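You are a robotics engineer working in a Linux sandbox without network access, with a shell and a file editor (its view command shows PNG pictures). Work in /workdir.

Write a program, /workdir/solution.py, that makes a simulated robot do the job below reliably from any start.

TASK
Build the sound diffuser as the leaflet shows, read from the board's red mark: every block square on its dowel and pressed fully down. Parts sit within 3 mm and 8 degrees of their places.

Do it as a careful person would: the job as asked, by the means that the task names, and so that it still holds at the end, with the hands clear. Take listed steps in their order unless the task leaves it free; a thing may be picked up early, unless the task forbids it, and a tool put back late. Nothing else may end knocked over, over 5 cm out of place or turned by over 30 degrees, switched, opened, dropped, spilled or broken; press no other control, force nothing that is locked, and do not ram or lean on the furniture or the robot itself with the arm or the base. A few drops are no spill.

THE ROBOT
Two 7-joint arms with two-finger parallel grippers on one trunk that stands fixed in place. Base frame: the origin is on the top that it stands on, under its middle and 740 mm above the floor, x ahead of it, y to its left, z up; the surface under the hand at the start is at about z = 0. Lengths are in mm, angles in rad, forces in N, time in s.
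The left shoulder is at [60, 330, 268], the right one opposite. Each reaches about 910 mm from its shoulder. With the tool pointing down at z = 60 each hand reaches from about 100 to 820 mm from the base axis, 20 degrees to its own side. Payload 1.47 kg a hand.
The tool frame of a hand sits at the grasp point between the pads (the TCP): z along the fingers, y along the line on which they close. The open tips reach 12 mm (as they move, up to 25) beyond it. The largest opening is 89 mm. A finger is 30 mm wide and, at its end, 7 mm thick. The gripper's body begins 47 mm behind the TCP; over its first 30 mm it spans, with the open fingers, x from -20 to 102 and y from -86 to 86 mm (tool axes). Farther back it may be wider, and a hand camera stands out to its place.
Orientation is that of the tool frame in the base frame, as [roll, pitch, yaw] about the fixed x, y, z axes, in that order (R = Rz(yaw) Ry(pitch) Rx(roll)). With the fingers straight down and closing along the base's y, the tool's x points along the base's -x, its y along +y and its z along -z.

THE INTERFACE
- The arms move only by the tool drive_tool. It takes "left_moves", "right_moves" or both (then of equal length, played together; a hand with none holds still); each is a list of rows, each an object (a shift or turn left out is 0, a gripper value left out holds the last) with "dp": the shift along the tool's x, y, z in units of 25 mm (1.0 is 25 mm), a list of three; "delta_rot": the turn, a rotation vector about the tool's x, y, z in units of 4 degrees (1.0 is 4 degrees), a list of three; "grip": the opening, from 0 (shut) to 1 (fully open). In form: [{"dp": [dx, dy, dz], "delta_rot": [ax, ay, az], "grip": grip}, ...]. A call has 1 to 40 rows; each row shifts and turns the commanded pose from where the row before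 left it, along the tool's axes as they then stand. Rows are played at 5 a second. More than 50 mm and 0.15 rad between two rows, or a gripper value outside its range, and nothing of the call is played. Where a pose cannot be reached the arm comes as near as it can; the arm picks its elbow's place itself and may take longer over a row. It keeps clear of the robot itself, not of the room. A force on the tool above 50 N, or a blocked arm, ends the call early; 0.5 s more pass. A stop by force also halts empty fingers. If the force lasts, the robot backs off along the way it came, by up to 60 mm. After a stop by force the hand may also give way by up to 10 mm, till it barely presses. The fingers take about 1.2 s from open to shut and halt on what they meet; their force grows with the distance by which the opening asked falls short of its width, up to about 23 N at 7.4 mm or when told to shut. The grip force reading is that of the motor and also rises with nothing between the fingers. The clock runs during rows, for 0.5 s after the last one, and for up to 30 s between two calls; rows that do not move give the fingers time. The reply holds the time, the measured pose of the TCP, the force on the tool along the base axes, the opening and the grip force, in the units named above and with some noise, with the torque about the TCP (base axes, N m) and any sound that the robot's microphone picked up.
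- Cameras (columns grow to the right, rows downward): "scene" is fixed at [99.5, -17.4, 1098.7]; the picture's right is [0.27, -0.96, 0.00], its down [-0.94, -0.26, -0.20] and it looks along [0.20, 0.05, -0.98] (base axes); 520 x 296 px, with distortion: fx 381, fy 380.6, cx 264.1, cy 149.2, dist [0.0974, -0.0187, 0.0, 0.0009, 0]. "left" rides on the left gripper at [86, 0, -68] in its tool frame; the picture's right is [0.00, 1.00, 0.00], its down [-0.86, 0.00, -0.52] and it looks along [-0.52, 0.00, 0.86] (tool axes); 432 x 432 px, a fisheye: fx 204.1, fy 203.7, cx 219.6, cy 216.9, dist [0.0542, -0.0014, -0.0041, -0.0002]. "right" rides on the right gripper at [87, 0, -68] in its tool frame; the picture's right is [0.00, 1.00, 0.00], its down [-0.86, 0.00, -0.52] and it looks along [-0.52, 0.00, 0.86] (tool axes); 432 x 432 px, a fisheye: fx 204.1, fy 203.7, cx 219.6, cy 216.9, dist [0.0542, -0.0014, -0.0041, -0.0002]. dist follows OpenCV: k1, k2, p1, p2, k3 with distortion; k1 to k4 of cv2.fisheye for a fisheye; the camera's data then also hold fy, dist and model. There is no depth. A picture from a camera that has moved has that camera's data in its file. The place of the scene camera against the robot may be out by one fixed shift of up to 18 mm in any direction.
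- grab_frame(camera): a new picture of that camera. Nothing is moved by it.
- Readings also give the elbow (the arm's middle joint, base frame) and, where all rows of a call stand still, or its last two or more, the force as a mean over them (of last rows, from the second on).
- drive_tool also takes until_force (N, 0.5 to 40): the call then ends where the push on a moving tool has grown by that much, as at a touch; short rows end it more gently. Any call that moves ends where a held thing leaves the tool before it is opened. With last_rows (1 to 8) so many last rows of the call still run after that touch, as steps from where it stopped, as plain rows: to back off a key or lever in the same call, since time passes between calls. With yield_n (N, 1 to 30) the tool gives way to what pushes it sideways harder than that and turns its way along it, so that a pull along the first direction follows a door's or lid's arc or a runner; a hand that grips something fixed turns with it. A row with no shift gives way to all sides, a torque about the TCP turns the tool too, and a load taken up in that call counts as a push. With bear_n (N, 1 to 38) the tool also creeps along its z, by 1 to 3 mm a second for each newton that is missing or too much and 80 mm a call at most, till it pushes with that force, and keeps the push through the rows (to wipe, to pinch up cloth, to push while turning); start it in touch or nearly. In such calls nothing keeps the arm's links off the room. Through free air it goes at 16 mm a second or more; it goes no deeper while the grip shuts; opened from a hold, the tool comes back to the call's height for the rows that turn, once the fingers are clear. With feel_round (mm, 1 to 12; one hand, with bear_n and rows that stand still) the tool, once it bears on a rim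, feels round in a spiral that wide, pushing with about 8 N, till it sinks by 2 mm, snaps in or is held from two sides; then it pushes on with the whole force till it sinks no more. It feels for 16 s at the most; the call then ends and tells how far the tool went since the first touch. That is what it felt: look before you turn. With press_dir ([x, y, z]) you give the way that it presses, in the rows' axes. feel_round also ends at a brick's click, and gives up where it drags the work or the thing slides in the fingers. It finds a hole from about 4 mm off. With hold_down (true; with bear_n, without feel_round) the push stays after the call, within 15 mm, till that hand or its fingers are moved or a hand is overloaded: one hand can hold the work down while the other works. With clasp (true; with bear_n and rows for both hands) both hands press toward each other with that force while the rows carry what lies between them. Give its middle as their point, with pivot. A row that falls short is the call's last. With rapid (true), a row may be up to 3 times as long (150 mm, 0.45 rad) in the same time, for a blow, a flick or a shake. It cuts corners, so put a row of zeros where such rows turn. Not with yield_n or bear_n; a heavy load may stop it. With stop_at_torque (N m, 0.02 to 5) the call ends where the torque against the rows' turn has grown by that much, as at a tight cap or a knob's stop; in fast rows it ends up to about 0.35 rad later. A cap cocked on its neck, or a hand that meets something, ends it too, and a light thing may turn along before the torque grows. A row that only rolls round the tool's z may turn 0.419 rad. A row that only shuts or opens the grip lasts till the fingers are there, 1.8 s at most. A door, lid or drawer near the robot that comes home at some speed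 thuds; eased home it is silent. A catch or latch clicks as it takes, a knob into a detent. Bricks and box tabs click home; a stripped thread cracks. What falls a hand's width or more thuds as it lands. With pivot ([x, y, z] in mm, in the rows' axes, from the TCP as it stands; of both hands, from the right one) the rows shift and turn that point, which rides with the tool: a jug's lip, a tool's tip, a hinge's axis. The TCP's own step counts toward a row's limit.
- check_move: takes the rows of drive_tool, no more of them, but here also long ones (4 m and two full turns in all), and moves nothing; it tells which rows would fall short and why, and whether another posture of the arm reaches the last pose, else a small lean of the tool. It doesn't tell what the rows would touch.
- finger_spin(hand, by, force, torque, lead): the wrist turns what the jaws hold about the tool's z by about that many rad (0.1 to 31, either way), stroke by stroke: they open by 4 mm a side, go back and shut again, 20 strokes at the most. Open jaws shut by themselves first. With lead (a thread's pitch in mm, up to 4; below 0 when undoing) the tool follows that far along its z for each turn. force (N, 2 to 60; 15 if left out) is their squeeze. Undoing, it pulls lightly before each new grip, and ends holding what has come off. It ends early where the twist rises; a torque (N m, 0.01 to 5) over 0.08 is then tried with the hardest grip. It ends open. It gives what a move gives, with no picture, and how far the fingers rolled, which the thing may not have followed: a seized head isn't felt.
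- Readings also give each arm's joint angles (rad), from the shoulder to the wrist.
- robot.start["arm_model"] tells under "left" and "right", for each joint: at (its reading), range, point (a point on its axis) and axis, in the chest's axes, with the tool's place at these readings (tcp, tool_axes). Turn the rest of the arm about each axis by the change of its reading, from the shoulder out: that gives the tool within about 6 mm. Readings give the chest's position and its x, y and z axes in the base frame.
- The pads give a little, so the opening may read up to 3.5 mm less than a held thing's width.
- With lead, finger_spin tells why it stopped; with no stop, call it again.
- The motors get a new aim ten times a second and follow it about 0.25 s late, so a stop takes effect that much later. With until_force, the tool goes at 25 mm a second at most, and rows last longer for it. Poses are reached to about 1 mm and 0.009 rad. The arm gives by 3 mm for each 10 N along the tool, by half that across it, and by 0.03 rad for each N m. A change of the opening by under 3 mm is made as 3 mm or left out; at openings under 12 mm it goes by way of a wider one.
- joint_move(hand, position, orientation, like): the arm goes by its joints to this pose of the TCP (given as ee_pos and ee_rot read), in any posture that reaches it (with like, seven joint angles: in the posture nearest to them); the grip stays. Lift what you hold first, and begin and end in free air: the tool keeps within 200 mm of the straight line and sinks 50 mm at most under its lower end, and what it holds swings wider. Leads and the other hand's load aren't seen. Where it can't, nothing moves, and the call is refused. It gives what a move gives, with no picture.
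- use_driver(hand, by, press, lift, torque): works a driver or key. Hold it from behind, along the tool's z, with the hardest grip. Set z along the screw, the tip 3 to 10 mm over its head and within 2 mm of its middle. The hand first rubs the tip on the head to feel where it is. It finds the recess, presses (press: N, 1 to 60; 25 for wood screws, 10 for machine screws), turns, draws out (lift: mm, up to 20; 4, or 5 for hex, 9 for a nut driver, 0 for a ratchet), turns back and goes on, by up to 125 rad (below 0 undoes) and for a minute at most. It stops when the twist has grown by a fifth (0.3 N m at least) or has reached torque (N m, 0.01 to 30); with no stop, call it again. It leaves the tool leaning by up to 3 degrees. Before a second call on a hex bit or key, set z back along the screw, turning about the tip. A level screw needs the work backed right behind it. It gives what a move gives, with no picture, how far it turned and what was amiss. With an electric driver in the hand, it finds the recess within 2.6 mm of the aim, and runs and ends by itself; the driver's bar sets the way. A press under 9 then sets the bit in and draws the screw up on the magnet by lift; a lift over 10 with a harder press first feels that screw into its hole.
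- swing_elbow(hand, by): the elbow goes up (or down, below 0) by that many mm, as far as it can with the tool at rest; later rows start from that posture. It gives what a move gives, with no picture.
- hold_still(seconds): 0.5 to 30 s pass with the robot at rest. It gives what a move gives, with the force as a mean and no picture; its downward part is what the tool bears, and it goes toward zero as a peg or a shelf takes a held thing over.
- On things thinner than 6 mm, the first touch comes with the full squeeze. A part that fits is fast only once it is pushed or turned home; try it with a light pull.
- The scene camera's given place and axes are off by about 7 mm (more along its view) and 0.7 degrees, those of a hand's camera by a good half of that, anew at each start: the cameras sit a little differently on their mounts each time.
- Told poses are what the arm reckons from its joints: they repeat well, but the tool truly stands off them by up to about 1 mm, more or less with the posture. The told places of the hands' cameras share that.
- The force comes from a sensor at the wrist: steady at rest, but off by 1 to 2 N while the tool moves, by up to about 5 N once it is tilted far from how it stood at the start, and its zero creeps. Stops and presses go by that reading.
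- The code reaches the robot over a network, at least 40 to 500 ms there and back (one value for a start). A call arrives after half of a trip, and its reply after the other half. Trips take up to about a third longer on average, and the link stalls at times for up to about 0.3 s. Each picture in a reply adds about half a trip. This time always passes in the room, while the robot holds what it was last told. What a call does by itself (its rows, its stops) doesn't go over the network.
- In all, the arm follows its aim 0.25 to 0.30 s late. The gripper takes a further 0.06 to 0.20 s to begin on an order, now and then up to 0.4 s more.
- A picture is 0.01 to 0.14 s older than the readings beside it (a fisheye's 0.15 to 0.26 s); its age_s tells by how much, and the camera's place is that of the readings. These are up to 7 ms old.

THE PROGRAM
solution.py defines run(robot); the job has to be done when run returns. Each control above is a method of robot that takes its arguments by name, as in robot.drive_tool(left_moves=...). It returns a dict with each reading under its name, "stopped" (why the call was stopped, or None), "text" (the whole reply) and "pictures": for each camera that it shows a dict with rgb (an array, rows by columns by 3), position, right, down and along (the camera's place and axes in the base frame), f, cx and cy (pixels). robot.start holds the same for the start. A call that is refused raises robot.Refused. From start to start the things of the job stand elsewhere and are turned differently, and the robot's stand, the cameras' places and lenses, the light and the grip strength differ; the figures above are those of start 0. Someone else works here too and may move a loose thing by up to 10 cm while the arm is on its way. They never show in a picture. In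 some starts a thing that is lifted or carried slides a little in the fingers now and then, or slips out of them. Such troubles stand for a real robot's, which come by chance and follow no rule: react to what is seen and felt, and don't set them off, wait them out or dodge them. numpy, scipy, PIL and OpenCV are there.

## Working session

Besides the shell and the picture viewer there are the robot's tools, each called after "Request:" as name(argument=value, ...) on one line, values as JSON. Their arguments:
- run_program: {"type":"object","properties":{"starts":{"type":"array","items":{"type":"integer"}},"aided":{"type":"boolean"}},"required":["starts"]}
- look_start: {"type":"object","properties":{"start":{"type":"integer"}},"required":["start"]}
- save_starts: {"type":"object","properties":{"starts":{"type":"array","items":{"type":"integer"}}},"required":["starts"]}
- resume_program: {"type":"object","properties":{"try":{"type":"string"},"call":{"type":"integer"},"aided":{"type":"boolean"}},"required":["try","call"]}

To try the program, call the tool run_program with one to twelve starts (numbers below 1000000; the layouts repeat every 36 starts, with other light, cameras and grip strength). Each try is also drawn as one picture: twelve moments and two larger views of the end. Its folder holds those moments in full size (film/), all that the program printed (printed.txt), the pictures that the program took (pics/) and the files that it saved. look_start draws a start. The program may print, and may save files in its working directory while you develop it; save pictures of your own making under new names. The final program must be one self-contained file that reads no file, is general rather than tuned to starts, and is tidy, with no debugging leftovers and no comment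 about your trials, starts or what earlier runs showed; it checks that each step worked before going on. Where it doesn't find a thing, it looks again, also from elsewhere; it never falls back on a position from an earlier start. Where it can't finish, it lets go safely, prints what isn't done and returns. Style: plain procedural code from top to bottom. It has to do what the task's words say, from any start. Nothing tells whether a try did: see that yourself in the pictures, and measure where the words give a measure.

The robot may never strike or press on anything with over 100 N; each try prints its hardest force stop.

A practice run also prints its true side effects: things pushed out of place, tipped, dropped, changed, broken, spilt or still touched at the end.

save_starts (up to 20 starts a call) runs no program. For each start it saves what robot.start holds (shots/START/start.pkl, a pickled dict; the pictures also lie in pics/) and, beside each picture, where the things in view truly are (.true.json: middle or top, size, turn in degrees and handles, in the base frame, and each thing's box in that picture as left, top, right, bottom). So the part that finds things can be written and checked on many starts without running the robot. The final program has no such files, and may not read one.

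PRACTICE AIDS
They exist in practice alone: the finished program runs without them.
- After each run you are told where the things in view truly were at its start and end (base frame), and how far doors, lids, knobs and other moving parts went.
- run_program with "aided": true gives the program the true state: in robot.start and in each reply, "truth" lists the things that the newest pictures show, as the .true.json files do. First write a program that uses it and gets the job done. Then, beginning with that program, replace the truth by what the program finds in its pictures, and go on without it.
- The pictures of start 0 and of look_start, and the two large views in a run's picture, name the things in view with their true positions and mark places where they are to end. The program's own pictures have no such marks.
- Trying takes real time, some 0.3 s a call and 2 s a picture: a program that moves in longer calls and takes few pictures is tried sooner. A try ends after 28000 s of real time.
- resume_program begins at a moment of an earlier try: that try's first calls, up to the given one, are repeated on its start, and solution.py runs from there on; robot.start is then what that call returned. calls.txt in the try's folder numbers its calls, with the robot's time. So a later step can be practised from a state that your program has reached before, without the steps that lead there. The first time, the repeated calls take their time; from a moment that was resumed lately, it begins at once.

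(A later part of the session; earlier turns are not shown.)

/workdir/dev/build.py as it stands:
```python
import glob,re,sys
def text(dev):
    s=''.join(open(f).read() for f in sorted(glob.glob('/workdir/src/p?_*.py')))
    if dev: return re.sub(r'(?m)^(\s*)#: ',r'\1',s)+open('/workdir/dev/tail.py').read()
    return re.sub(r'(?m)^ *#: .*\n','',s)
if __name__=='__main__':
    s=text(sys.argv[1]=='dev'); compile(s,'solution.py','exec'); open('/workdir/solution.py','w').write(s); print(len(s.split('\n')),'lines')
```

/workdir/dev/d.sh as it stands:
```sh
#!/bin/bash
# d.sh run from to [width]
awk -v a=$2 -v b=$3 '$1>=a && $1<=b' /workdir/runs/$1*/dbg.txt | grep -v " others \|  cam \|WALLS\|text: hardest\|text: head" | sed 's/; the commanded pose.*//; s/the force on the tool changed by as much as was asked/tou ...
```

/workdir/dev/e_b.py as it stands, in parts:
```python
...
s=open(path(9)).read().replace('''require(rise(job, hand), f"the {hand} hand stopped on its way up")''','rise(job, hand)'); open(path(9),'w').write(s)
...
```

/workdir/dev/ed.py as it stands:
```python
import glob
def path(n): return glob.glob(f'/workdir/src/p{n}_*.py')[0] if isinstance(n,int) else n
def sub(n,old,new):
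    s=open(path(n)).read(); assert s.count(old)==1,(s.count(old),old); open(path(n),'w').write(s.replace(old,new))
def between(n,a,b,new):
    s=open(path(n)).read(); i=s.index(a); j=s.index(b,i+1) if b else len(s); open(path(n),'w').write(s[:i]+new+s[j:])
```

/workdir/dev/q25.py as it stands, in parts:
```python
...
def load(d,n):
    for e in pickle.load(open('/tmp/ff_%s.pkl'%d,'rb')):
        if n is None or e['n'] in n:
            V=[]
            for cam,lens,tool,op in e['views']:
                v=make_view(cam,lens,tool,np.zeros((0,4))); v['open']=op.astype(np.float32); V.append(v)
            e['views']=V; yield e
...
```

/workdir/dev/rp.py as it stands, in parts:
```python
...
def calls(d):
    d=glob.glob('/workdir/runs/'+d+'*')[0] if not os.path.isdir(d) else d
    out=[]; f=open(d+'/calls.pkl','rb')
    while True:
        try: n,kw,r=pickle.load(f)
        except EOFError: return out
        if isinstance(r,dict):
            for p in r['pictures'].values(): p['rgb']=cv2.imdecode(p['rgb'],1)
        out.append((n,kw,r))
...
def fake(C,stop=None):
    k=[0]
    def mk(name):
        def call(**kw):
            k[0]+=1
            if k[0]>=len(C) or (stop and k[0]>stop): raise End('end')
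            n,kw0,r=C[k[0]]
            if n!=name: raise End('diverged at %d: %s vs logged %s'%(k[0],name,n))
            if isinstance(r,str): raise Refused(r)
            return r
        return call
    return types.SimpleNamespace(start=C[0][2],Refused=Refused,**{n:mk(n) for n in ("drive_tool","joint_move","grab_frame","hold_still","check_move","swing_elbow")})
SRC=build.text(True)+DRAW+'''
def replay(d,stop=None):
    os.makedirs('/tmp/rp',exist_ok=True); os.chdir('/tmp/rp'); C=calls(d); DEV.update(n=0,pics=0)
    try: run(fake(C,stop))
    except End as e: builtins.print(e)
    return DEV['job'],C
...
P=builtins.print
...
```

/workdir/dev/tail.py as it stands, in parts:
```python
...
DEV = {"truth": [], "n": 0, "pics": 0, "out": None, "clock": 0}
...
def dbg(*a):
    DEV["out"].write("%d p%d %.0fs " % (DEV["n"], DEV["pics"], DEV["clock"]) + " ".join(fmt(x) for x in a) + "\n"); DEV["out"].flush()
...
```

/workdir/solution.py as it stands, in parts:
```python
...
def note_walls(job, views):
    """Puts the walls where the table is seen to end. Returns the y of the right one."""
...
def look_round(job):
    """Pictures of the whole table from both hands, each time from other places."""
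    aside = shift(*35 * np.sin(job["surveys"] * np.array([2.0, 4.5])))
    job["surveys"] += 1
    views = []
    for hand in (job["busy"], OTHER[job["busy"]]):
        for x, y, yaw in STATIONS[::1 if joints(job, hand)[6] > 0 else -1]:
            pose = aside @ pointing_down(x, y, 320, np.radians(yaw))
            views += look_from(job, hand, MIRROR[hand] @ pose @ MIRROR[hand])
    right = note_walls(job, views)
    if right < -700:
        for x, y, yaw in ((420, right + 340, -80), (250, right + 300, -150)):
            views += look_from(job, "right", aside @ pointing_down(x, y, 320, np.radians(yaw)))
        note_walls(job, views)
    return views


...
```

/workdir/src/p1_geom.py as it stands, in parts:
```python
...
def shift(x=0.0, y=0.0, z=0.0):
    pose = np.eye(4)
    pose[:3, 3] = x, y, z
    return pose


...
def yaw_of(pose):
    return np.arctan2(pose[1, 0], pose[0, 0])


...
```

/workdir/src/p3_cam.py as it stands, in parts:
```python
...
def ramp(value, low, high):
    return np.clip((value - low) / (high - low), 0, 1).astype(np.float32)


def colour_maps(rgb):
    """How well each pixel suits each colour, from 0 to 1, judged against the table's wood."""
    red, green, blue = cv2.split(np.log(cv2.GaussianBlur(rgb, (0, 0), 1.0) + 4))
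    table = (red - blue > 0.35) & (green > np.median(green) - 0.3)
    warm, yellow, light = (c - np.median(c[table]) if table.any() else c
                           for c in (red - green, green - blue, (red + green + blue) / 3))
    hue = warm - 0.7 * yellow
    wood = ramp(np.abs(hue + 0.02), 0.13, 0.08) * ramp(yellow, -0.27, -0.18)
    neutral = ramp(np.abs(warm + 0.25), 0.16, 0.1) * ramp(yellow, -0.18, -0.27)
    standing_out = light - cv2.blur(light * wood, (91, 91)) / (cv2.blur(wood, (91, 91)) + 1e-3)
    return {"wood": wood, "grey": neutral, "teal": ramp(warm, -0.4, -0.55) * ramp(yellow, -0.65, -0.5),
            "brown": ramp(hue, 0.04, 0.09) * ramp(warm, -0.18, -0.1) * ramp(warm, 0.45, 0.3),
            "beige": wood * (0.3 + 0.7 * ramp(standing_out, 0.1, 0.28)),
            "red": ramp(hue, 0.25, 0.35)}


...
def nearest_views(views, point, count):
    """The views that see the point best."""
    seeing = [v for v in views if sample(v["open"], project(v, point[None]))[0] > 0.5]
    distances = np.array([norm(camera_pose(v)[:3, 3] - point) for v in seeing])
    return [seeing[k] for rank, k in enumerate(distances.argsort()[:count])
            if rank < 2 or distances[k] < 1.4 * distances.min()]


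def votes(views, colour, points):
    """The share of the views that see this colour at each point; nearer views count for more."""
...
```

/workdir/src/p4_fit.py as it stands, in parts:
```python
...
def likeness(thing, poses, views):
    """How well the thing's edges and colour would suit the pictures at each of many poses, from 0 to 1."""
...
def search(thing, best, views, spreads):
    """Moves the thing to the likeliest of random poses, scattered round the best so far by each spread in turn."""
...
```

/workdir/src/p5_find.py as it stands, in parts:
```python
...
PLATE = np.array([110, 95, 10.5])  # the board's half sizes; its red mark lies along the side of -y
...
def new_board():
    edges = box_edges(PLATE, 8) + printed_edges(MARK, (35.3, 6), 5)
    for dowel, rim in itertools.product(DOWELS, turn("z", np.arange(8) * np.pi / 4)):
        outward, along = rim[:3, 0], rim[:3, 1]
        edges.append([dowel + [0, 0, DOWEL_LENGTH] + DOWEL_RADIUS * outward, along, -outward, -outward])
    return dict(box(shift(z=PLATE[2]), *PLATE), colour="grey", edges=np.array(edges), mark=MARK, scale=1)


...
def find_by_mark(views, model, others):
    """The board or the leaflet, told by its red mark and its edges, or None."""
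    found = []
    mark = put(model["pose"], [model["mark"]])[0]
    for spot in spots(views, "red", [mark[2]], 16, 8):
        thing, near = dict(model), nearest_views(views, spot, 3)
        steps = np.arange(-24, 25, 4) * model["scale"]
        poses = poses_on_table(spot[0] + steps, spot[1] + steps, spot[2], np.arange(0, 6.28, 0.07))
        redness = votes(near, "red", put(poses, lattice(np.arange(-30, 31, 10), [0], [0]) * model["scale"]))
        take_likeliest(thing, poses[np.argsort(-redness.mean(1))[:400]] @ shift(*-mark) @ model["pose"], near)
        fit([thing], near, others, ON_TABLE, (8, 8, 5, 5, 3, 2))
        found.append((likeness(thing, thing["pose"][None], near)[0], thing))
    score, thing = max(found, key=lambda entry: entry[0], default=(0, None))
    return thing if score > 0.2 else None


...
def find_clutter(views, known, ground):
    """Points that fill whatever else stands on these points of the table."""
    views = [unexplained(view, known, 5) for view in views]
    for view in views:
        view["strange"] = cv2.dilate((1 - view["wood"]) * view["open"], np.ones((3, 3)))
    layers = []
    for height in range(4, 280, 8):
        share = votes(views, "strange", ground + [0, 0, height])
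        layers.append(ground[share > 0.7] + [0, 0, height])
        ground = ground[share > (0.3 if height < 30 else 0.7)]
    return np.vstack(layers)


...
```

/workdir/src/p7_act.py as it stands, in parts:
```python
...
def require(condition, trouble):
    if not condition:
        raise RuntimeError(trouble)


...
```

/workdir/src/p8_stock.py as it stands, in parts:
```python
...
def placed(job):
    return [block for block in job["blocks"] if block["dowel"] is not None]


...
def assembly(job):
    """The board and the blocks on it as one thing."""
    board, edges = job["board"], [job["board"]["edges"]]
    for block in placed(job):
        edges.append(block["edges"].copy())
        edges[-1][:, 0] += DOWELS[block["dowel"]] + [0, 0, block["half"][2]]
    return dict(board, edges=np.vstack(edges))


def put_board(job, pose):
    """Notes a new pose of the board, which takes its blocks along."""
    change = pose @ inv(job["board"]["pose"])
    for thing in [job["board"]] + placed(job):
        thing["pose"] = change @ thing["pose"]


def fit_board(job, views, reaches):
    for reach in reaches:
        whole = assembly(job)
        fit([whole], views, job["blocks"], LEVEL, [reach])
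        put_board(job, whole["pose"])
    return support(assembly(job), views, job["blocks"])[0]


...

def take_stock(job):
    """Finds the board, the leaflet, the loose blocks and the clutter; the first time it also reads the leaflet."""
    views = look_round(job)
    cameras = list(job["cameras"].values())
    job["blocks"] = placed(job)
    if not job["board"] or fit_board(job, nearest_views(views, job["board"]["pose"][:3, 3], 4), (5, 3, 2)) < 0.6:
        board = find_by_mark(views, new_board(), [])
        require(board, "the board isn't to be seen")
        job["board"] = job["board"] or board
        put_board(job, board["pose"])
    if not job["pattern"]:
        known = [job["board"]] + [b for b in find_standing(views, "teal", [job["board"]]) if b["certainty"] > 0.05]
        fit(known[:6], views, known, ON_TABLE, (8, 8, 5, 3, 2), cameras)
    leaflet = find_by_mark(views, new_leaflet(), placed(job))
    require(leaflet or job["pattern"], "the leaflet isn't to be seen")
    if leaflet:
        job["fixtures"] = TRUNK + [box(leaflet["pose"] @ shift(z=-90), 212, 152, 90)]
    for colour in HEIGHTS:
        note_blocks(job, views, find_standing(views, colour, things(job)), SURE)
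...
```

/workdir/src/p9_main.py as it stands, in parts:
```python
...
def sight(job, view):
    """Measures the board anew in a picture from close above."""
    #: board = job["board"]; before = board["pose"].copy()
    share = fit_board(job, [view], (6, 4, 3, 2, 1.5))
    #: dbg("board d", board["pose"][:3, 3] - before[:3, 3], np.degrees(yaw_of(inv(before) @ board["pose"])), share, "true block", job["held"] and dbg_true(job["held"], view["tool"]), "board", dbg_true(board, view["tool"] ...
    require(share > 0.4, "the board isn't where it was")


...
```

Request:
run_program(starts=[102,103,104,105,106,107], aided=true)

```text
start 102: the program ran to its end; ended at 2168 s after 1217 calls; force stops 0; side effects: none; picture: runs/023_start102/film.png
truly, at the start (base frame, mm): dowel board middle [385.0, -441.0, 16.0], turned 110.0 degrees; beige block middle [274.0, -131.0, 15.0], turned -12.0 degrees; beige block middle [465.0, -620.0, 15.0], turned 127.0 degrees; beige block middle [179.0, -273.0, 15.0], turned 122.0 degrees; beige block middle [85.0, -762.0, 15.0], turned -118.0 degrees; beige block middle [183.0, -422.0, 15.0], turned 171.0 degrees; teal block middle [333.0, -89.0, 28.0], turned 172.0 degrees; teal block middle [335.0, -655.0, 28.0], turned -174.0 degrees; teal block middle [504.0, -92.0, 28.0], turned -103.0 degrees; teal block middle [503.0, -173.0, 28.0], turned 14.0 degrees; teal block middle [198.0, -545.0, 28.0], turned -34.0 degrees; brown block middle [196.0, -717.0, 40.0], turned -72.0 degrees; brown block middle [259.0, -41.0, 40.0], turned -163.0 degrees; brown block middle [403.0, -687.0, 40.0], turned 19.0 degrees; brown block middle [116.0, -491.0, 40.0], turned 102.0 degrees; brown block middle [414.0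, -753.0, 40.0], turned 36.0 degrees
truly, at the end (base frame, mm): dowel board middle [385.0, -441.0, 16.0], turned 110.0 degrees; beige block middle [363.0, -449.0, 36.0], turned -161.0 degrees; beige block middle [424.0, -507.0, 36.0], turned 110.0 degrees; beige block middle [421.0, -387.0, 36.0], turned 110.0 degrees; beige block middle [339.0, -497.0, 36.0], turned -70.0 degrees; beige block middle [337.0, -377.0, 36.0], turned 20.0 degrees; teal block middle [373.0, -364.0, 49.0], turned -70.0 degrees; teal block middle [388.0, -520.0, 49.0], turned -161.0 degrees; teal block middle [398.0, -436.0, 49.0], turned 110.0 degrees; teal block middle [447.0, -459.0, 49.0], turned 20.0 degrees; teal block middle [314.0, -426.0, 49.0], turned 19.0 degrees; brown block middle [411.0, -472.0, 61.0], turned 20.0 degrees; brown block middle [434.0, -423.0, 61.0], turned 110.0 degrees; brown block middle [352.0, -533.0, 61.0], turned 20.0 degrees; brown block middle [350.0, -413.0, 61.0], turned -160.0 degrees; brown block middle [409.0, -352.0, 61.0], turned 20.0 degrees
[159] note: dropped on purpose 3
[161] Setback: the beige block slipped from the fingers
[311] Setback: the beige block stands on its head
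[587] note: dropped on purpose 8
[589] Setback: the teal block slipped from the fingers
[763] note: dropped on purpose 11
[765] Setback: the brown block slipped from the fingers
[1031] note: dropped on purpose 17
[1033] Setback: the grey block slipped from the fingers
[1217] The diffuser is built: each block is pressed home on its dowel.
clock 2168 real 2112

start 103: the program ran to its end; ended at 2037 s after 1235 calls; force stops 0; side effects: none; picture: runs/023_start103/film.png
truly, at the start (base frame, mm): dowel board middle [343.0, -40.0, 16.0], turned -90.0 degrees; beige block middle [453.0, 255.0, 15.0], turned -26.0 degrees; beige block middle [602.0, -327.0, 15.0], turned -165.0 degrees; beige block middle [177.0, 78.0, 15.0], turned -39.0 degrees; beige block middle [258.0, -223.0, 15.0], turned -98.0 degrees; beige block middle [476.0, -64.0, 15.0], turned 177.0 degrees; teal block middle [399.0, 366.0, 28.0], turned 99.0 degrees; teal block middle [401.0, -380.0, 28.0], turned 166.0 degrees; teal block middle [547.0, 287.0, 28.0], turned 12.0 degrees; teal block middle [107.0, 161.0, 28.0], turned 160.0 degrees; teal block middle [494.0, 145.0, 28.0], turned -164.0 degrees; brown block middle [156.0, -29.0, 40.0], turned -65.0 degrees; brown block middle [351.0, 302.0, 40.0], turned 128.0 degrees; brown block middle [190.0, -165.0, 40.0], turned 146.0 degrees; brown block middle [379.0, -278.0, 40.0], turned -90.0 degrees; brown block middle [258.0, -424.0, 40.0], turned -153.0 degrees
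truly, at the end (base frame, mm): dowel board middle [343.0, -40.0, 16.0], turned -90.0 degrees; beige block middle [291.0, -78.0, 36.0], turned -90.0 degrees; beige block middle [367.0, -40.0, 36.0], turned -90.0 degrees; beige block middle [367.0, -116.0, 36.0], turned 90.0 degrees; teal block middle [405.0, -78.0, 49.0], turned 0.0 degrees; teal block middle [367.0, 36.0, 49.0], turned -180.0 degrees; teal block middle [329.0, -40.0, 49.0], turned 0.0 degrees; teal block middle [329.0, -116.0, 49.0], turned 90.0 degrees; teal block middle [291.0, -2.0, 49.0], turned 0.0 degrees; brown block middle [291.0, -116.0, 61.0], turned -180.0 degrees; brown block middle [291.0, -40.0, 61.0], turned 90.0 degrees; brown block middle [329.0, -2.0, 61.0], turned 90.0 degrees; brown block middle [367.0, -78.0, 61.0], turned -90.0 degrees; brown block middle [405.0, 36.0, 61.0], turned 0.0 degrees; grey block middle [291.0, 36.0, 74.0], turned -90.0 degrees; grey block middle [405.0, -116.0, 74.0], turned 0.0 degrees
[45] Setback: the beige block isn't where it was
[176] note: dropped on purpose 3
[178] Setback: the beige block slipped from the fingers
[316] Setback: the right hand stopped on its way up
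[471] note: dropped on purpose 8
[473] Setback: the teal block slipped from the fingers
[688] note: dropped on purpose 11
[690] Setback: the brown block slipped from the fingers
[916] Setback: the grey block stands on its head
[1032] note: dropped on purpose 17
[1034] Setback: the grey block slipped from the fingers
[1158] Setback: the grey block didn't reach the table
[1235] The diffuser is built: each block is pressed home on its dowel.
clock 2037 real 1946

start 104: the program ran to its end; ended at 1967 s after 1143 calls; force stops 0; side effects: none; picture: runs/023_start104/film.png
truly, at the start (base frame, mm): dowel board middle [343.0, 60.0, 16.0], turned -90.0 degrees; beige block middle [254.0, 250.0, 15.0], turned 65.0 degrees; beige block middle [306.0, -110.0, 15.0], turned -57.0 degrees; beige block middle [424.0, 464.0, 15.0], turned -104.0 degrees; beige block middle [244.0, -215.0, 15.0], turned 140.0 degrees; beige block middle [377.0, -110.0, 15.0], turned 172.0 degrees; teal block middle [150.0, 232.0, 28.0], turned 155.0 degrees; teal block middle [320.0, -352.0, 28.0], turned 135.0 degrees; teal block middle [179.0, 153.0, 28.0], turned 156.0 degrees; teal block middle [470.0, 320.0, 28.0], turned -170.0 degrees; teal block middle [181.0, -13.0, 28.0], turned 110.0 degrees; brown block middle [450.0, -263.0, 40.0], turned 67.0 degrees; brown block middle [247.0, 433.0, 40.0], turned -58.0 degrees; brown block middle [491.0, 53.0, 40.0], turned -115.0 degrees; brown block middle [439.0, -106.0, 40.0], turned 79.0 degrees; brown block middle [565.0, -218.0, 40.0], turned -163.0 degrees
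truly, at the end (base frame, mm): dowel board middle [343.0, 60.0, 16.0], turned -90.0 degrees; beige block middle [291.0, 22.0, 36.0], turned -90.0 degrees; beige block middle [367.0, -16.0, 36.0], turned -90.0 degrees; beige block middle [405.0, 98.0, 36.0], turned -180.0 degrees; beige block middle [367.0, 60.0, 36.0], turned -179.0 degrees; beige block middle [329.0, 136.0, 36.0], turned -90.0 degrees; teal block middle [329.0, -16.0, 49.0], turned 90.0 degrees; teal block middle [329.0, 60.0, 49.0], turned 180.0 degrees; teal block middle [367.0, 136.0, 49.0], turned 180.0 degrees; teal block middle [405.0, 22.0, 49.0], turned 180.0 degrees; teal block middle [291.0, 98.0, 49.0], turned 90.0 degrees; brown block middle [329.0, 98.0, 61.0], turned -180.0 degrees; brown block middle [367.0, 22.0, 61.0], turned 180.0 degrees; brown block middle [291.0, -16.0, 61.0], turned 0.0 degrees; brown block middle [405.0, 136.0, 61.0], turned 90.0 degrees; brown block middle [291.0, 60.0, 61.0], turned -90.0 degrees
[235] note: dropped on purpose 3
[237] Setback: the beige block slipped from the fingers
[332] Setback: the beige block isn't where it was
[535] note: dropped on purpose 8
[537] Setback: the teal block slipped from the fingers
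[703] note: dropped on purpose 11
[705] Setback: the brown block slipped from the fingers
[951] note: dropped on purpose 17
[953] Setback: the grey block slipped from the fingers
[1143] The diffuser is built: each block is pressed home on its dowel.
clock 1967 real 1955

start 105: the program ran to its end; ended at 1881 s after 1108 calls; force stops 0; side effects: none; picture: runs/023_start105/film.png
truly, at the start (base frame, mm): dowel board middle [343.0, 60.0, 16.0], turned -90.0 degrees; beige block middle [339.0, 463.0, 15.0], turned 176.0 degrees; beige block middle [323.0, -186.0, 15.0], turned -107.0 degrees; beige block middle [189.0, 178.0, 15.0], turned -146.0 degrees; beige block middle [389.0, -352.0, 15.0], turned -115.0 degrees; beige block middle [369.0, -279.0, 15.0], turned -123.0 degrees; teal block middle [312.0, 307.0, 28.0], turned -91.0 degrees; teal block middle [182.0, -308.0, 28.0], turned -14.0 degrees; teal block middle [458.0, 244.0, 28.0], turned -49.0 degrees; teal block middle [231.0, 372.0, 28.0], turned 121.0 degrees; teal block middle [218.0, 454.0, 28.0], turned -93.0 degrees; brown block middle [455.0, -217.0, 40.0], turned 124.0 degrees; brown block middle [386.0, 385.0, 40.0], turned -54.0 degrees; brown block middle [160.0, -51.0, 40.0], turned 47.0 degrees; brown block middle [192.0, 41.0, 40.0], turned 26.0 degrees; brown block middle [339.0, -115.0, 40.0], turned 92.0 degrees
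truly, at the end (base frame, mm): dowel board middle [342.0, 61.0, 16.0], turned -90.0 degrees; beige block middle [404.0, 99.0, 36.0], turned 90.0 degrees; beige block middle [328.0, 137.0, 36.0], turned -90.0 degrees; beige block middle [367.0, -15.0, 36.0], turned -179.0 degrees; beige block middle [290.0, 22.0, 36.0], turned -90.0 degrees; beige block middle [366.0, 61.0, 36.0], turned -89.0 degrees; teal block middle [328.0, 61.0, 49.0], turned -180.0 degrees; teal block middle [329.0, -15.0, 49.0], turned -90.0 degrees; teal block middle [366.0, 137.0, 49.0], turned -90.0 degrees; teal block middle [404.0, 23.0, 49.0], turned 90.0 degrees; teal block middle [290.0, 98.0, 49.0], turned -180.0 degrees; brown block middle [366.0, 23.0, 61.0], turned 90.0 degrees; brown block middle [404.0, 137.0, 61.0], turned -90.0 degrees; brown block middle [290.0, 60.0, 61.0], turned 90.0 degrees; brown block middle [328.0, 99.0, 61.0], turned 0.0 degrees; brown block middle [291.0, -16.0, 61.0], turned -90.0 degrees
[136] note: dropped on purpose 3
[138] Setback: the beige block slipped from the fingers
[395] note: dropped on purpose 8
[397] Setback: the teal block slipped from the fingers
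[590] note: dropped on purpose 11
[592] Setback: the brown block slipped from the fingers
[846] note: dropped on purpose 17
[848] Setback: the grey block slipped from the fingers
[974] Setback: the grey block stands on its head
[1108] The diffuser is built: each block is pressed home on its dowel.
clock 1881 real 1804

start 106: the program ran to its end; ended at 2393 s after 1156 calls; force stops 0; side effects: none; picture: runs/023_start106/film.png
truly, at the start (base frame, mm): dowel board middle [311.0, 43.0, 16.0], turned -92.0 degrees; beige block middle [475.0, 383.0, 15.0], turned 174.0 degrees; beige block middle [298.0, -126.0, 15.0], turned 61.0 degrees; beige block middle [147.0, 163.0, 15.0], turned 148.0 degrees; beige block middle [441.0, -112.0, 15.0], turned 20.0 degrees; beige block middle [228.0, -142.0, 15.0], turned 33.0 degrees; teal block middle [274.0, 431.0, 28.0], turned -64.0 degrees; teal block middle [576.0, -215.0, 28.0], turned -129.0 degrees; teal block middle [357.0, 277.0, 28.0], turned -148.0 degrees; teal block middle [379.0, 445.0, 28.0], turned -33.0 degrees; teal block middle [469.0, 91.0, 28.0], turned 135.0 degrees; brown block middle [298.0, -310.0, 40.0], turned 28.0 degrees; brown block middle [390.0, 356.0, 40.0], turned 64.0 degrees; brown block middle [114.0, 59.0, 40.0], turned 59.0 degrees; brown block middle [465.0, -279.0, 40.0], turned -96.0 degrees; brown block middle [237.0, -212.0, 40.0], turned -98.0 degrees
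truly, at the end (base frame, mm): dowel board middle [311.0, 43.0, 16.0], turned -92.0 degrees; beige block middle [258.0, 7.0, 36.0], turned -2.0 degrees; beige block middle [299.0, 120.0, 36.0], turned 179.0 degrees; beige block middle [333.0, -33.0, 36.0], turned 89.0 degrees; teal block middle [295.0, -32.0, 49.0], turned 179.0 degrees; teal block middle [260.0, 83.0, 49.0], turned -2.0 degrees; teal block middle [337.0, 119.0, 49.0], turned 178.0 degrees; teal block middle [372.0, 4.0, 49.0], turned -92.0 degrees; brown block middle [257.0, -31.0, 61.0], turned -92.0 degrees; brown block middle [334.0, 5.0, 61.0], turned -2.0 degrees; brown block middle [375.0, 118.0, 61.0], turned -2.0 degrees; brown block middle [298.0, 82.0, 61.0], turned -2.0 degrees; brown block middle [259.0, 45.0, 61.0], turned 88.0 degrees; grey block middle [373.0, 42.0, 74.0], turned 88.0 degrees; grey block middle [371.0, -34.0, 74.0], turned 88.0 degrees; grey block middle [296.0, 6.0, 74.0], turned 179.0 degrees
[133] note: dropped on purpose 3
[135] Setback: the beige block slipped from the fingers
[180] Setback: the right hand stopped on its way up
[251] Setback: the beige block isn't where it was
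[438] note: dropped on purpose 8
[440] Setback: the teal block slipped from the fingers
[631] note: dropped on purpose 11
[633] Setback: the brown block slipped from the fingers
[717] Setback: the right hand stopped on its way up
[1022] note: dropped on purpose 17
[1024] Setback: the grey block slipped from the fingers
[1156] The diffuser is built: each block is pressed home on its dowel.
clock 2392 real 2093

start 107: the program ran to its end; ended at 2796 s after 1414 calls; force stops 0; side effects: none; picture: runs/023_start107/film.png
truly, at the start (base frame, mm): dowel board middle [340.0, -65.0, 16.0], turned -91.0 degrees; beige block middle [135.0, 78.0, 15.0], turned -174.0 degrees; beige block middle [478.0, -190.0, 15.0], turned -12.0 degrees; beige block middle [142.0, -4.0, 15.0], turned -133.0 degrees; beige block middle [382.0, -473.0, 15.0], turned 85.0 degrees; beige block middle [480.0, -95.0, 15.0], turned -1.0 degrees; teal block middle [628.0, 227.0, 28.0], turned -109.0 degrees; teal block middle [499.0, -290.0, 28.0], turned -70.0 degrees; teal block middle [264.0, 95.0, 28.0], turned -177.0 degrees; teal block middle [440.0, 279.0, 28.0], turned 180.0 degrees; teal block middle [301.0, 222.0, 28.0], turned 47.0 degrees; brown block middle [156.0, -95.0, 40.0], turned -13.0 degrees; brown block middle [171.0, 212.0, 40.0], turned -101.0 degrees; brown block middle [397.0, -363.0, 40.0], turned 151.0 degrees; brown block middle [478.0, -28.0, 40.0], turned 117.0 degrees; brown block middle [260.0, -286.0, 40.0], turned -95.0 degrees
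truly, at the end (base frame, mm): dowel board middle [339.0, -64.0, 16.0], turned -91.0 degrees; beige block middle [402.0, -27.0, 36.0], turned 179.0 degrees; beige block middle [287.0, -101.0, 36.0], turned -91.0 degrees; beige block middle [327.0, 12.0, 36.0], turned -91.0 degrees; beige block middle [362.0, -141.0, 36.0], turned 89.0 degrees; beige block middle [363.0, -65.0, 36.0], turned -1.0 degrees; teal block middle [324.0, -140.0, 49.0], turned 89.0 degrees; teal block middle [288.0, -25.0, 49.0], turned -1.0 degrees; teal block middle [365.0, 11.0, 49.0], turned 179.0 degrees; teal block middle [325.0, -64.0, 49.0], turned -1.0 degrees; teal block middle [401.0, -103.0, 49.0], turned -1.0 degrees; brown block middle [403.0, 11.0, 61.0], turned -1.0 degrees; brown block middle [286.0, -139.0, 61.0], turned 179.0 degrees; brown block middle [326.0, -26.0, 61.0], turned 179.0 degrees; brown block middle [363.0, -103.0, 61.0], turned -91.0 degrees; brown block middle [287.0, -63.0, 61.0], turned -91.0 degrees
[133] note: dropped on purpose 3
[135] Setback: the beige block slipped from the fingers
[232] Setback: the right arm stopped on its way: stopped (right hand): the held thing left the tool; the commanded pose is now the
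[277] note: not taken beige False
[431] note: dropped on purpose 8
[433] Setback: the teal block slipped from the fingers
[504] Setback: the left hand stopped on its way up
[543] Setback: no block that is due can be taken
[579] Setback: no block that is due can be taken
[619] Setback: no block that is due can be taken
[655] Setback: no block that is due can be taken
[691] Setback: no block that is due can be taken
[727] Setback: no block that is due can be taken
[911] note: dropped on purpose 11
[913] Setback: the brown block slipped from the fingers
[1144] Setback: the grey block stands on its head
[1247] note: dropped on purpose 17
[1249] Setback: the grey block slipped from the fingers
[1414] The diffuser is built: each block is pressed home on its dowel.
clock 2795 real 2401
```

```bash
cd /workdir; dev/d.sh 023_start107 480 800 150 | grep -E "PRINT|FALLEN|PLAN|GUESS|STOCK" | awk '{k=$1 $4; if ($4=="FALLEN" && k==p) next; p=k; $2="";$3=""; print}'; dev/d.sh 023_start107 274 279 200;  dev/d.sh 023_start103 1145 1158 170 | grep -v text
```

```text
492   PLAN teal [628.31 226.97 27.50] left 12.00 [2.97 0.00 34.36] cost 2.40 to 17 [324.51 -139.88 49.09]
504   PRINT Setback: the left hand stopped on its way up
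539   STOCK 10 board [339.48 -64.45] -90.95 placed 9 blocks 19 clutter 24520
543   GUESS teal [689.88 206.84 18.70] [-0.92 0.40 -0.01] 0.41
543   FALLEN 1 [688.97 206.65 20.16] [0.91 -0.41 0.02] 0.36 0.22 0.15 [-0.03 -0.35 1.16]
543   PRINT Setback: no block that is due can be taken
575   STOCK 10 board [339.49 -64.23] -90.91 placed 9 blocks 19 clutter 25336
579   GUESS teal [689.16 207.06 18.93] [0.91 -0.41 0.05] 0.40
579   FALLEN 1 [688.81 206.85 19.50] [0.91 -0.41 0.01] 0.36 0.08 0.15 [-0.19 -0.15 0.50]
579   PRINT Setback: no block that is due can be taken
611   STOCK 10 board [339.56 -64.28] -90.93 placed 9 blocks 19 clutter 21683
619   GUESS teal [670.14 219.46 48.36] [-0.04 0.10 0.99] 0.00
619   FALLEN 2 [689.53 206.66 19.17] [0.91 -0.41 0.02] 0.57 0.12 0.15 [0.53 -0.34 0.17]
619   PRINT Setback: no block that is due can be taken
651   STOCK 10 board [339.68 -64.16] -91.02 placed 9 blocks 19 clutter 24011
655   GUESS teal [689.72 206.48 18.15] [-0.92 0.40 -0.01] 0.29
655   FALLEN 1 [688.56 206.74 19.75] [-0.91 0.41 -0.02] 0.20 0.15 0.22 [-0.44 -0.26 0.75]
655   PRINT Setback: no block that is due can be taken
687   STOCK 10 board [339.64 -64.40] -90.92 placed 9 blocks 19 clutter 25375
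691   GUESS teal [690.41 206.58 17.84] [0.91 -0.41 0.01] 0.48
691   FALLEN 1 [689.89 206.28 17.78] [0.91 -0.41 0.02] 0.49 0.22 0.15 [0.89 -0.72 -1.22]
691   PRINT Setback: no block that is due can be taken
723   STOCK 10 board [339.64 -64.09] -90.97 placed 9 blocks 19 clutter 23762
727   GUESS teal [689.02 206.69 18.48] [-0.90 0.43 -0.02] 0.23
727   FALLEN 1 [689.56 206.62 18.64] [0.91 -0.41 0.01] 0.25 0.15 0.15 [0.56 -0.38 -0.36]
727   PRINT Setback: no block that is due can be taken
759   STOCK 10 board [339.31 -64.12] -90.98 placed 9 blocks 19 clutter 23668
763   GUESS teal [674.52 219.58 48.45] [0.06 0.06 1.00] 0.00
763   FALLEN 1 [687.89 208.69 23.55] [0.91 -0.42 0.02] 0.24 0.22 0.15 [-1.11 1.69 4.55]
763   PLAN teal [687.89 208.69 23.55] left 66.21 [-18.03 -0.00 -35.84] cost 20.92 to None [408.75 294.77 18.50]
798   PLAN grey [298.27 357.01 52.50] left 0.00 [0.00 -0.00 56.77] cost 0.21 to None [140.00 85.00 52.50]
274 p65 542s travel right [170.53 -114.61 209.85] [1.10 -0.83 0.00 2.76 0.00 1.21 0.81] dq 0.03 None
276 p66 543s GUESS beige [108.18 -132.96 19.70] [-0.95 -0.28 0.13] 0.25
276 p66 543s FALLEN 3 [110.10 -132.20 19.00] [0.95 0.31 -0.02] 0.34 0.15 0.63 [0.10 -0.20 -0.00]
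276 p66 543s FALLEN 3 [110.14 -132.57 18.91] [-0.95 -0.32 0.02] 0.34 0.63 0.15 [0.14 -0.57 -0.09]
276 p66 543s PLAN beige [110.10 -132.20 19.00] left 63.94 [-12.03 -0.00 23.34] cost 11.46 to None [140.00 85.00 15.00]
277 p66 551s travel right [336.32 -446.83 380.00] [-0.40 -0.58 0.00 2.13 0.00 1.59 0.00] dq 0.01 None
277 p66 551s NO ROUTE left [-0.77 -0.58 -0.02 2.13 -0.01 1.59 0.01] [-0.29 -1.08 1.87 1.78 -0.03 1.38 1.91]
277 p66 551s PRINT note: not taken beige False
277 p66 551s PLAN beige [110.10 -132.20 19.00] right 53.95 [-14.19 0.00 23.49] cost 14.47 to None [500.00 -425.00 15.00]
278 p66 562s travel right [341.05 -119.08 246.77] [0.21 -0.50 0.20 2.49 0.50 1.14 0.03] dq 0.01 None
279 p66 564s travel right [127.92 -7.49 113.30] [0.82 -0.42 0.40 2.85 0.99 0.68 0.06] dq 0.00 None
1145 p239 1904s travel right [397.38 -217.22 234.61] [-0.22 -0.05 0.33 2.08 0.31 1.56 -0.17] dq 0.03 None
1146 p239 1905s travel right [404.59 -169.42 236.02] [-0.15 0.07 0.39 1.96 0.31 1.60 -0.34] dq 0.03 None
1147 p239 1906s travel right [405.28 -120.11 237.33] [-0.09 0.18 0.45 1.84 0.31 1.63 -0.52] dq 0.03 None
1148 p239 1907s travel right [399.71 -70.99 239.06] [-0.03 0.30 0.50 1.73 0.31 1.67 -0.69] dq 0.02 None
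1149 p239 1908s travel right [388.63 -23.64 241.56] [0.04 0.41 0.56 1.61 0.31 1.71 -0.87] dq 0.01 None
1150 p239 1909s travel right [373.19 20.65 244.92] [0.10 0.53 0.62 1.50 0.32 1.75 -1.04] dq 0.01 None
1151 p239 1910s travel right [354.82 60.90 248.92] [0.16 0.64 0.67 1.38 0.32 1.79 -1.21] dq 0.02 None
1152 p239 1911s travel right [334.99 96.54 253.04] [0.23 0.76 0.73 1.26 0.32 1.83 -1.39] dq 0.03 None
1153 p239 1912s travel right [315.10 127.36 256.52] [0.29 0.88 0.79 1.15 0.32 1.87 -1.56] dq 0.00 None
1154 p239 1913s travel right [296.31 153.43 258.34] [0.35 0.99 0.84 1.03 0.32 1.90 -1.74] dq 0.01 None
1155 p239 1914s travel right [279.41 175.03 257.40] [0.42 1.11 0.90 0.92 0.32 1.94 -1.91] dq 0.02 None
1157 p240 1916s grip d [0.41 0.44 -0.88] [0.00 0.67 0.12] (0.93 86) 1
1158 p240 1922s move right [278.65 174.49 103.49] err [0.95 0.51 29.41] [0.10 0.28 -0.02] F (-1.20 0.30 1.50) True
1158 p240 1922s PRINT Setback: the grey block didn't reach the table
```

```bash
cd /workdir/dev; cat > q30.py <<'E'
from rp import *
exec(SRC)
print=lambda *a:None
d,n=sys.argv[1],int(sys.argv[2])
job,C=replay(d,n); pickle.dump({k:v for k,v in job.items() if k!='robot'},open('/tmp/job_%s_%d.pkl'%(d,n),'wb'))
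ks=[k for k in range(n+1) if C[k][0]=='grab_frame'][-2:]
cv2.imwrite('/tmp/last_%s.png'%d,np.hstack([list(C[k][2]['pictures'].values())[0]['rgb'][...,::-1] for k in ks]))
E
python3 q30.py 023_start107 543 & python3 q30.py 023_start103 1158; wait; python3 -c "
import cv2,numpy as np
a,b=[cv2.imread('/tmp/last_023_start%d.png'%n)[:,432:] for n in (107,103)]
cv2.imwrite('/workdir/v/a.png',cv2.resize(np.hstack([a,b]),None,fx=1.4,fy=1.4,interpolation=cv2.INTER_CUBIC))"; grep "^1158 " ../runs/023_start103/dbg.txt | cut -c1-250
```

```text
end
end
1158 p240 1922s   text: stopped in row 10 (right hand): the force on the tool changed by as much as was asked; the commanded pose now lies on the row's line, as far along as the tool got
1158 p240 1922s move right [278.65 174.49 103.49] err [0.95 0.51 29.41] [0.10 0.28 -0.02] F (-1.20 0.30 1.50) True
1158 p240 1922s PRINT Setback: the grey block didn't reach the table
```

View /workdir/v/a.png

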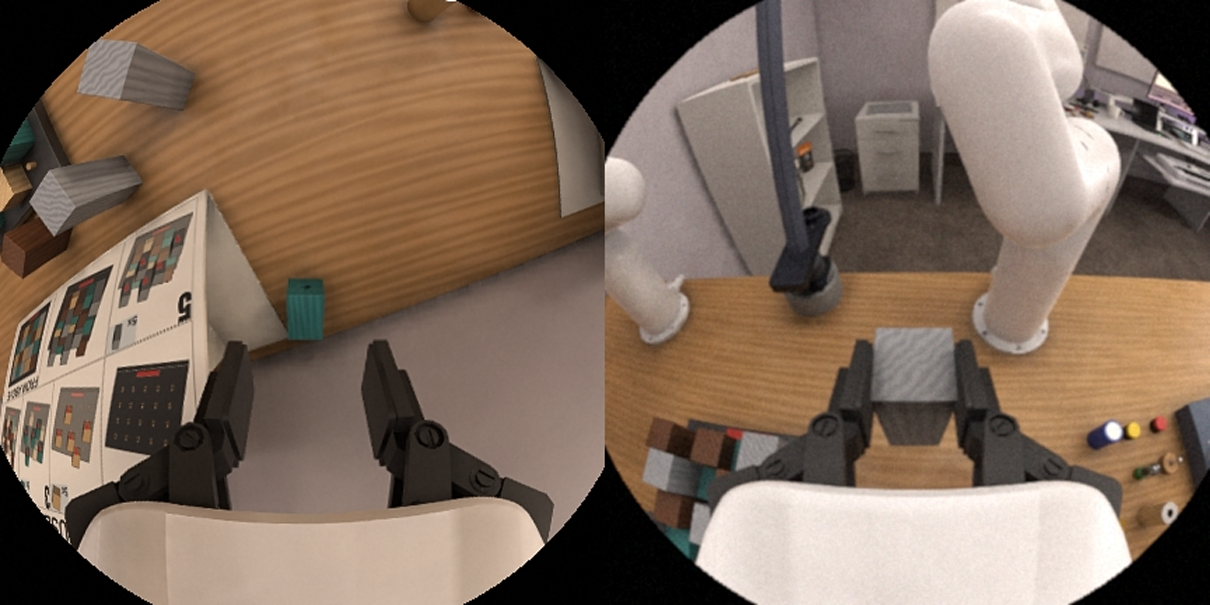

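```bash
cd /workdir/dev; cat > q31.py <<'E'
from q25 import *
for d in sys.argv[1:]:
    seen=set()
    for e in load(d,None):
        known=e['known']; board=[k for k in known if 'mark' in k][0]
        job=dict(board=board,blocks=[k for k in known if 'dowel' in k and k['dowel'] is not None]); n=len(job['blocks'])
        if n in seen: continue
        seen.add(n); was=board['pose'].copy()
        f=find_by_mark(e['views'],new_board(),[]); near=nearest_views(e['views'],was[:3,3],4)
        P(d,n,'like %.2f'%likeness(board,was[None],near)[0],f and ((inv(was)@f['pose'])[:2,3],round(np.degrees(yaw_of(inv(was)@f['pose'])),1)),'share %.2f'%fit_board(job,near,(5,3,2)),end=' moved ')
        for s in (8,20,38,60):
            put_board(job,was@shift(s)); P('%.2f/%.0f'%(fit_board(job,near,(5,3,2)),norm((board['pose']-was)[:2,3])),end=' ')
        P(flush=True)
E
python3 q31.py 022_start98 022_start94 > /tmp/a.txt & python3 q31.py 022_start101 022_start97 > /tmp/b.txt; wait; cat /tmp/a.txt /tmp/b.txt
```

```text
022_start98 1 like 0.53 (array([-0.12,  0.11]), np.float64(-0.0)) share 0.85 moved 0.50/7 0.35/21 0.50/38 0.28/60 
022_start98 4 like 0.33 (array([0.01, 0.17]), np.float64(-0.0)) share 0.82 moved 0.42/7 0.35/19 0.39/37 0.26/59 
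022_start98 7 like 0.21 (array([-0.03,  0.05]), np.float64(0.0)) share 0.80 moved 0.40/6 0.35/19 0.38/37 0.27/60 
022_start98 10 like 0.08 None share 0.80 moved 0.40/7 0.37/20 0.39/37 0.30/60 
022_start98 12 like 0.08 None share 0.82 moved 0.37/6 0.33/19 0.35/37 0.27/60 
022_start98 13 like 0.05 None share 0.82 moved 0.40/5 0.36/20 0.37/37 0.27/60 
022_start101 1 like 0.50 (array([-0.19,  0.04]), np.float64(0.0)) share 0.86 moved 0.49/7 0.36/20 0.50/38 0.25/61 
022_start101 4 like 0.36 (array([-0.1, -0. ]), np.float64(-0.1)) share 0.81 moved 0.41/6 0.35/20 0.44/38 0.26/60 
022_start101 7 like 0.23 (array([-0.21,  0.12]), np.float64(0.0)) share 0.85 moved 0.44/6 0.38/20 0.42/37 0.29/60 
022_start101 10 like 0.10 None share 0.82 moved 0.39/5 0.33/20 0.36/37 0.27/60 
022_start101 13 like 0.07 None share 0.81 moved 0.41/5 0.34/20 0.35/37 0.26/60 
022_start101 16 like 0.05 None share 0.78 moved 0.40/5 0.33/20 0.37/37 0.27/60 
022_start97 0 like 0.52 (array([0.17, 0.05]), np.float64(0.0)) share 0.90 moved 0.47/6 0.32/22 0.55/38 0.23/61 
022_start97 1 like 0.48 (array([ 0.02, -0.22]), np.float64(-0.0)) share 0.88 moved 0.47/6 0.32/21 0.50/38 0.22/60 
022_start97 4 like 0.28 (array([0.04, 0.1 ]), np.float64(0.1)) share 0.84 moved 0.42/4 0.32/19 0.39/37 0.24/59 
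022_start97 10 like 0.07 None share 0.80 moved 0.42/4 0.33/20 0.34/37 0.27/60 
022_start97 13 like 0.05 None share 0.82 moved 0.44/5 0.38/19 0.39/37 0.30/59 
022_start97 16 like 0.10 None share 0.82 moved 0.43/5 0.35/19 0.38/37 0.26/60 
022_start97 19 like 0.11 None share 0.83 moved 0.39/6 0.32/20 0.35/37 0.26/60 
```

```bash
cd /workdir/dev; grep -h " board d " ../runs/02*/dbg.txt | sed 's/.*board d \[[^]]*\] [-0-9.]* \([0-9.]*\) .*/\1/' | sort -n | head -12 | tr '\n' ' '; echo; cat > /tmp/e4.py <<'E'
from ed import *
sub(3,'''    return {"wood": wood, "grey": neutral, "teal": ramp(warm, -0.4, -0.55) * ramp(yellow, -0.65, -0.5),
''','''    return {"wood": wood, "no wood": 1 - wood, "grey": neutral,
            "teal": ramp(warm, -0.4, -0.55) * ramp(yellow, -0.65, -0.5),
''')
sub(5,'''*PLATE), colour="grey",''','''*PLATE), colour="no wood",''')
sub(5,'''        view["strange"] = cv2.dilate((1 - view["wood"]) * view["open"], np.ones((3, 3)))''','''        view["no wood"] = cv2.dilate(view["no wood"] * view["open"], np.ones((3, 3)))''')
sub(5,'''votes(views, "strange", ''','''votes(views, "no wood", ''')
sub(5,'''    score, thing = max(found, key=lambda entry: entry[0], default=(0, None))
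''','''    score, thing = max(found, key=lambda entry: entry[0], default=(0, None))
    #: DEV["marks"] = np.sort([entry[0] for entry in found])[::-1][:3]
''')
E
PYTHONPATH=. python3 /tmp/e4.py; cat > q31.py <<'E'
from q25 import *
for d in sys.argv[1:]:
    seen=set()
    for e in load(d,None):
        known=e['known']; board=[k for k in known if 'mark' in k][0]; board['colour']='no wood'
        job=dict(board=board,blocks=[k for k in known if 'dowel' in k and k['dowel'] is not None]); n=len(job['blocks'])
        if n in seen: continue
        seen.add(n); was=board['pose'].copy(); P(d,n,end=' ')
        for model in (new_board(),dict(new_board(),edges=assembly(job)['edges'])):
            f=find_by_mark(e['views'],model,[])
            P(DEV['marks'],f and np.array([*(inv(was)@f['pose'])[:2,3],np.degrees(yaw_of(inv(was)@f['pose']))]).round(1),end=' | ')
        P(flush=True)
E
python3 q31.py 022_start98 022_start94 > /tmp/a.txt & python3 q31.py 022_start101 022_start97 > /tmp/b.txt; wait; cat /tmp/a.txt /tmp/b.txt
```

```text
0.66 0.67 0.68 0.68 0.69 0.69 0.69 0.70 0.70 0.71 0.71 0.72 
022_start98 1 [0.55 0.53 0.24] [-0.1  0.1 -0. ] | [0.56 0.54 0.2 ] [-0.1  0.1 -0. ] | 
022_start98 4 [0.39 0.2  0.17] [ 0.   0.2 -0. ] | [0.41 0.11 0.09] [ 0.   0.1 -0. ] | 
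022_start98 7 [0.33 0.33 0.22] [-0.  0.  0.] | [0.36 0.36 0.08] [-0.1  0.   0. ] | 
022_start98 10 [0.32 0.32 0.25] [-0.3 -0.1  0. ] | [0.32 0.32 0.08] [-0.1 -0.   0. ] | 
022_start98 12 [0.31 0.28 0.24] [ 0.1  0.4 -0.1] | [0.31 0.28 0.07] [ 0.1  0.2 -0. ] | 
022_start98 13 [0.27 0.27 0.21] [ 0.2  0.4 -0. ] | [0.27 0.27 0.06] [ 0.   0.3 -0. ] | 
022_start101 1 [0.54 0.54 0.2 ] [-0.2  0.   0. ] | [0.55 0.55 0.14] [-0.2  0.   0. ] | 
022_start101 4 [0.4  0.4  0.21] [-0.1 -0.  -0.1] | [0.43 0.43 0.11] [-0.  -0.1 -0. ] | 
022_start101 7 [0.36 0.36 0.19] [-0.2  0.1  0. ] | [0.38 0.38 0.08] [-0.2  0.1  0. ] | 
022_start101 10 [0.31 0.31 0.19] [ 0.3  0.4 -0. ] | [0.33 0.33 0.06] [-0.1  0.1 -0. ] | 
022_start101 13 [0.31 0.31 0.21] [ 0.2  0.2 -0.1] | [0.29 0.29 0.07] [-0.1 -0.1  0. ] | 
022_start101 16 [0.27 0.27 0.14] [0.5 0.3 0.1] | [0.28 0.28 0.08] [-0.1  0.1  0. ] | 
022_start97 0 [0.55 0.55 0.2 ] [0.2 0.  0. ] | [0.55 0.55 0.2 ] [0.2 0.  0. ] | 
022_start97 1 [0.49 0.49 0.2 ] [ 0.  -0.2 -0. ] | [0.51 0.51 0.18] [-0.  -0.2 -0. ] | 
022_start97 4 [0.32 0.32 0.2 ] [0.  0.1 0.1] | [0.36 0.36 0.09] [-0.  -0.   0.1] | 
022_start97 10 [0.25 0.25 0.21] [ 0.3 -0.   0.1] | [0.29 0.29 0.06] [ 0.1 -0.   0. ] | 
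022_start97 13 [0.26 0.26 0.23] [ 0.1  0.1 -0. ] | [0.28 0.28 0.06] [-0.  0. -0.] | 
022_start97 16 [0.24 0.2  0.15] [0.2 0.  0. ] | [0.26 0.07 0.07] [-0.   0.1 -0. ] | 
022_start97 19 [0.29 0.25 0.19] [0.2 0.1 0.1] | [0.22 0.22 0.06] [-0.1  0.1  0.1] | 
```

```bash
cd /workdir/dev; cat > /tmp/e5.py <<'E'
from ed import *
sub(5,'''*PLATE), colour="no wood",''','''*PLATE), colour="grey",''')
sub(5,'''    #: DEV["marks"] = np.sort([entry[0] for entry in found])[::-1][:3]
''','''    #: dbg("MARKS", np.sort([entry[0] for entry in found])[::-1][:4])
''')
sub(8,'''    return dict(board, edges=np.vstack(edges))''','''    return dict(board, edges=np.vstack(edges), colour="no wood")''')
sub(8,'''def take_stock(job):''','''def note_board(job, views):
    """Checks the board's place, and searches the table for it if that is unknown or no longer right."""
    if job["board"] and fit_board(job, nearest_views(views, job["board"]["pose"][:3, 3], 4), (5, 3, 2)) > 0.6:
        return
    board = find_by_mark(views, dict(assembly(job), pose=shift(z=PLATE[2])) if placed(job) else new_board(), [])
    require(board, "the board isn't to be seen")
    job["board"] = job["board"] or board
    put_board(job, board["pose"])


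def take_stock(job):''')
between(8,'''    if not job["board"] or fit_board(job''','''    if not job["pattern"]:''','''    note_board(job, views)
''')
sub(9,'require(share > 0.4, "the board','require(share > 0.5, "the board')
E
PYTHONPATH=. python3 /tmp/e5.py; cd ..; grep -hE "leant|hardest" runs/023*/dbg.txt | head -3; grep -h SEATED runs/023*/dbg.txt | python3 -c "
import sys,re,numpy as np
A=[(int(m[1]),float(m[2])) for m in (re.search(r'snaps (\d) \[.*?\] (\S+)',l) for l in sys.stdin)]
A=np.array(A); print(len(A),A[:,0].sum(),np.sort(abs(A[:,1]))[-8:])"; grep -h PRESSED runs/023*/dbg.txt | awk '{print $6}' | sort | uniq -c; grep -h INSPECT runs/02[13]*/dbg.txt | awk '$9>=30{print $8,$9,$6}' | sort -n | head -5;  grep -h INSPECT runs/023*/dbg.txt | awk '{print $5}' | uniq -c
```

```text
120 0.0 [0.62 0.62 0.66 0.73 0.75 0.81 0.87 0.87]
    120 1
0.42 77 teal
0.42 97 teal
0.47 79 teal
0.50 56 teal
0.54 91 brown
    120 4
```

```bash
cd /workdir/dev; cat > /tmp/e6.py <<'E'
from ed import *
sub(8,'''    right = note_walls(job, views)
    if right < -700''','''    require(views, "neither arm has room to look round")
    right = note_walls(job, views)
    if right < -700''')
E
PYTHONPATH=. python3 /tmp/e6.py; sed -i 's/^DROPS = .*/DROPS = ()/' tail.py; cd ..; python3 dev/build.py final; awk 'length>120{print FILENAME": "FNR": "length}' solution.py; python3 - <<'E'
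import ast,re,collections
s=open('/workdir/solution.py').read(); t=ast.parse(s)
loads=collections.Counter(n.id for n in ast.walk(t) if isinstance(n,ast.Name) and isinstance(n.ctx,ast.Load))
for n in t.body:
    names=[n.name] if isinstance(n,ast.FunctionDef) else [x.id for tg in getattr(n,'targets',[]) for x in ast.walk(tg) if isinstance(x,ast.Name)]
    for k in names:
        if not loads[k]: print('unused',k)
for f in t.body:
    if isinstance(f,ast.FunctionDef):
        st={n.id for n in ast.walk(f) if isinstance(n,ast.Name) and isinstance(n.ctx,ast.Store)}|{a.arg for a in f.args.args}
        ld={n.id for n in ast.walk(f) if isinstance(n,ast.Name) and isinstance(n.ctx,ast.Load)}
        if st-ld-{'_'}: print(f.name,st-ld-{'_'})
        top={g.name for g in t.body if isinstance(g,ast.FunctionDef)}
        if st&top: print('shadow',f.name,st&top)
print(re.findall(r'.*(?:dbg|DEV|truth|start \d|trial).*',s))
E
```

```text
1512 lines
unused run
shadow fit {'things'}
shadow unexplained {'things'}
shadow plan_descent {'rise'}
[]
```

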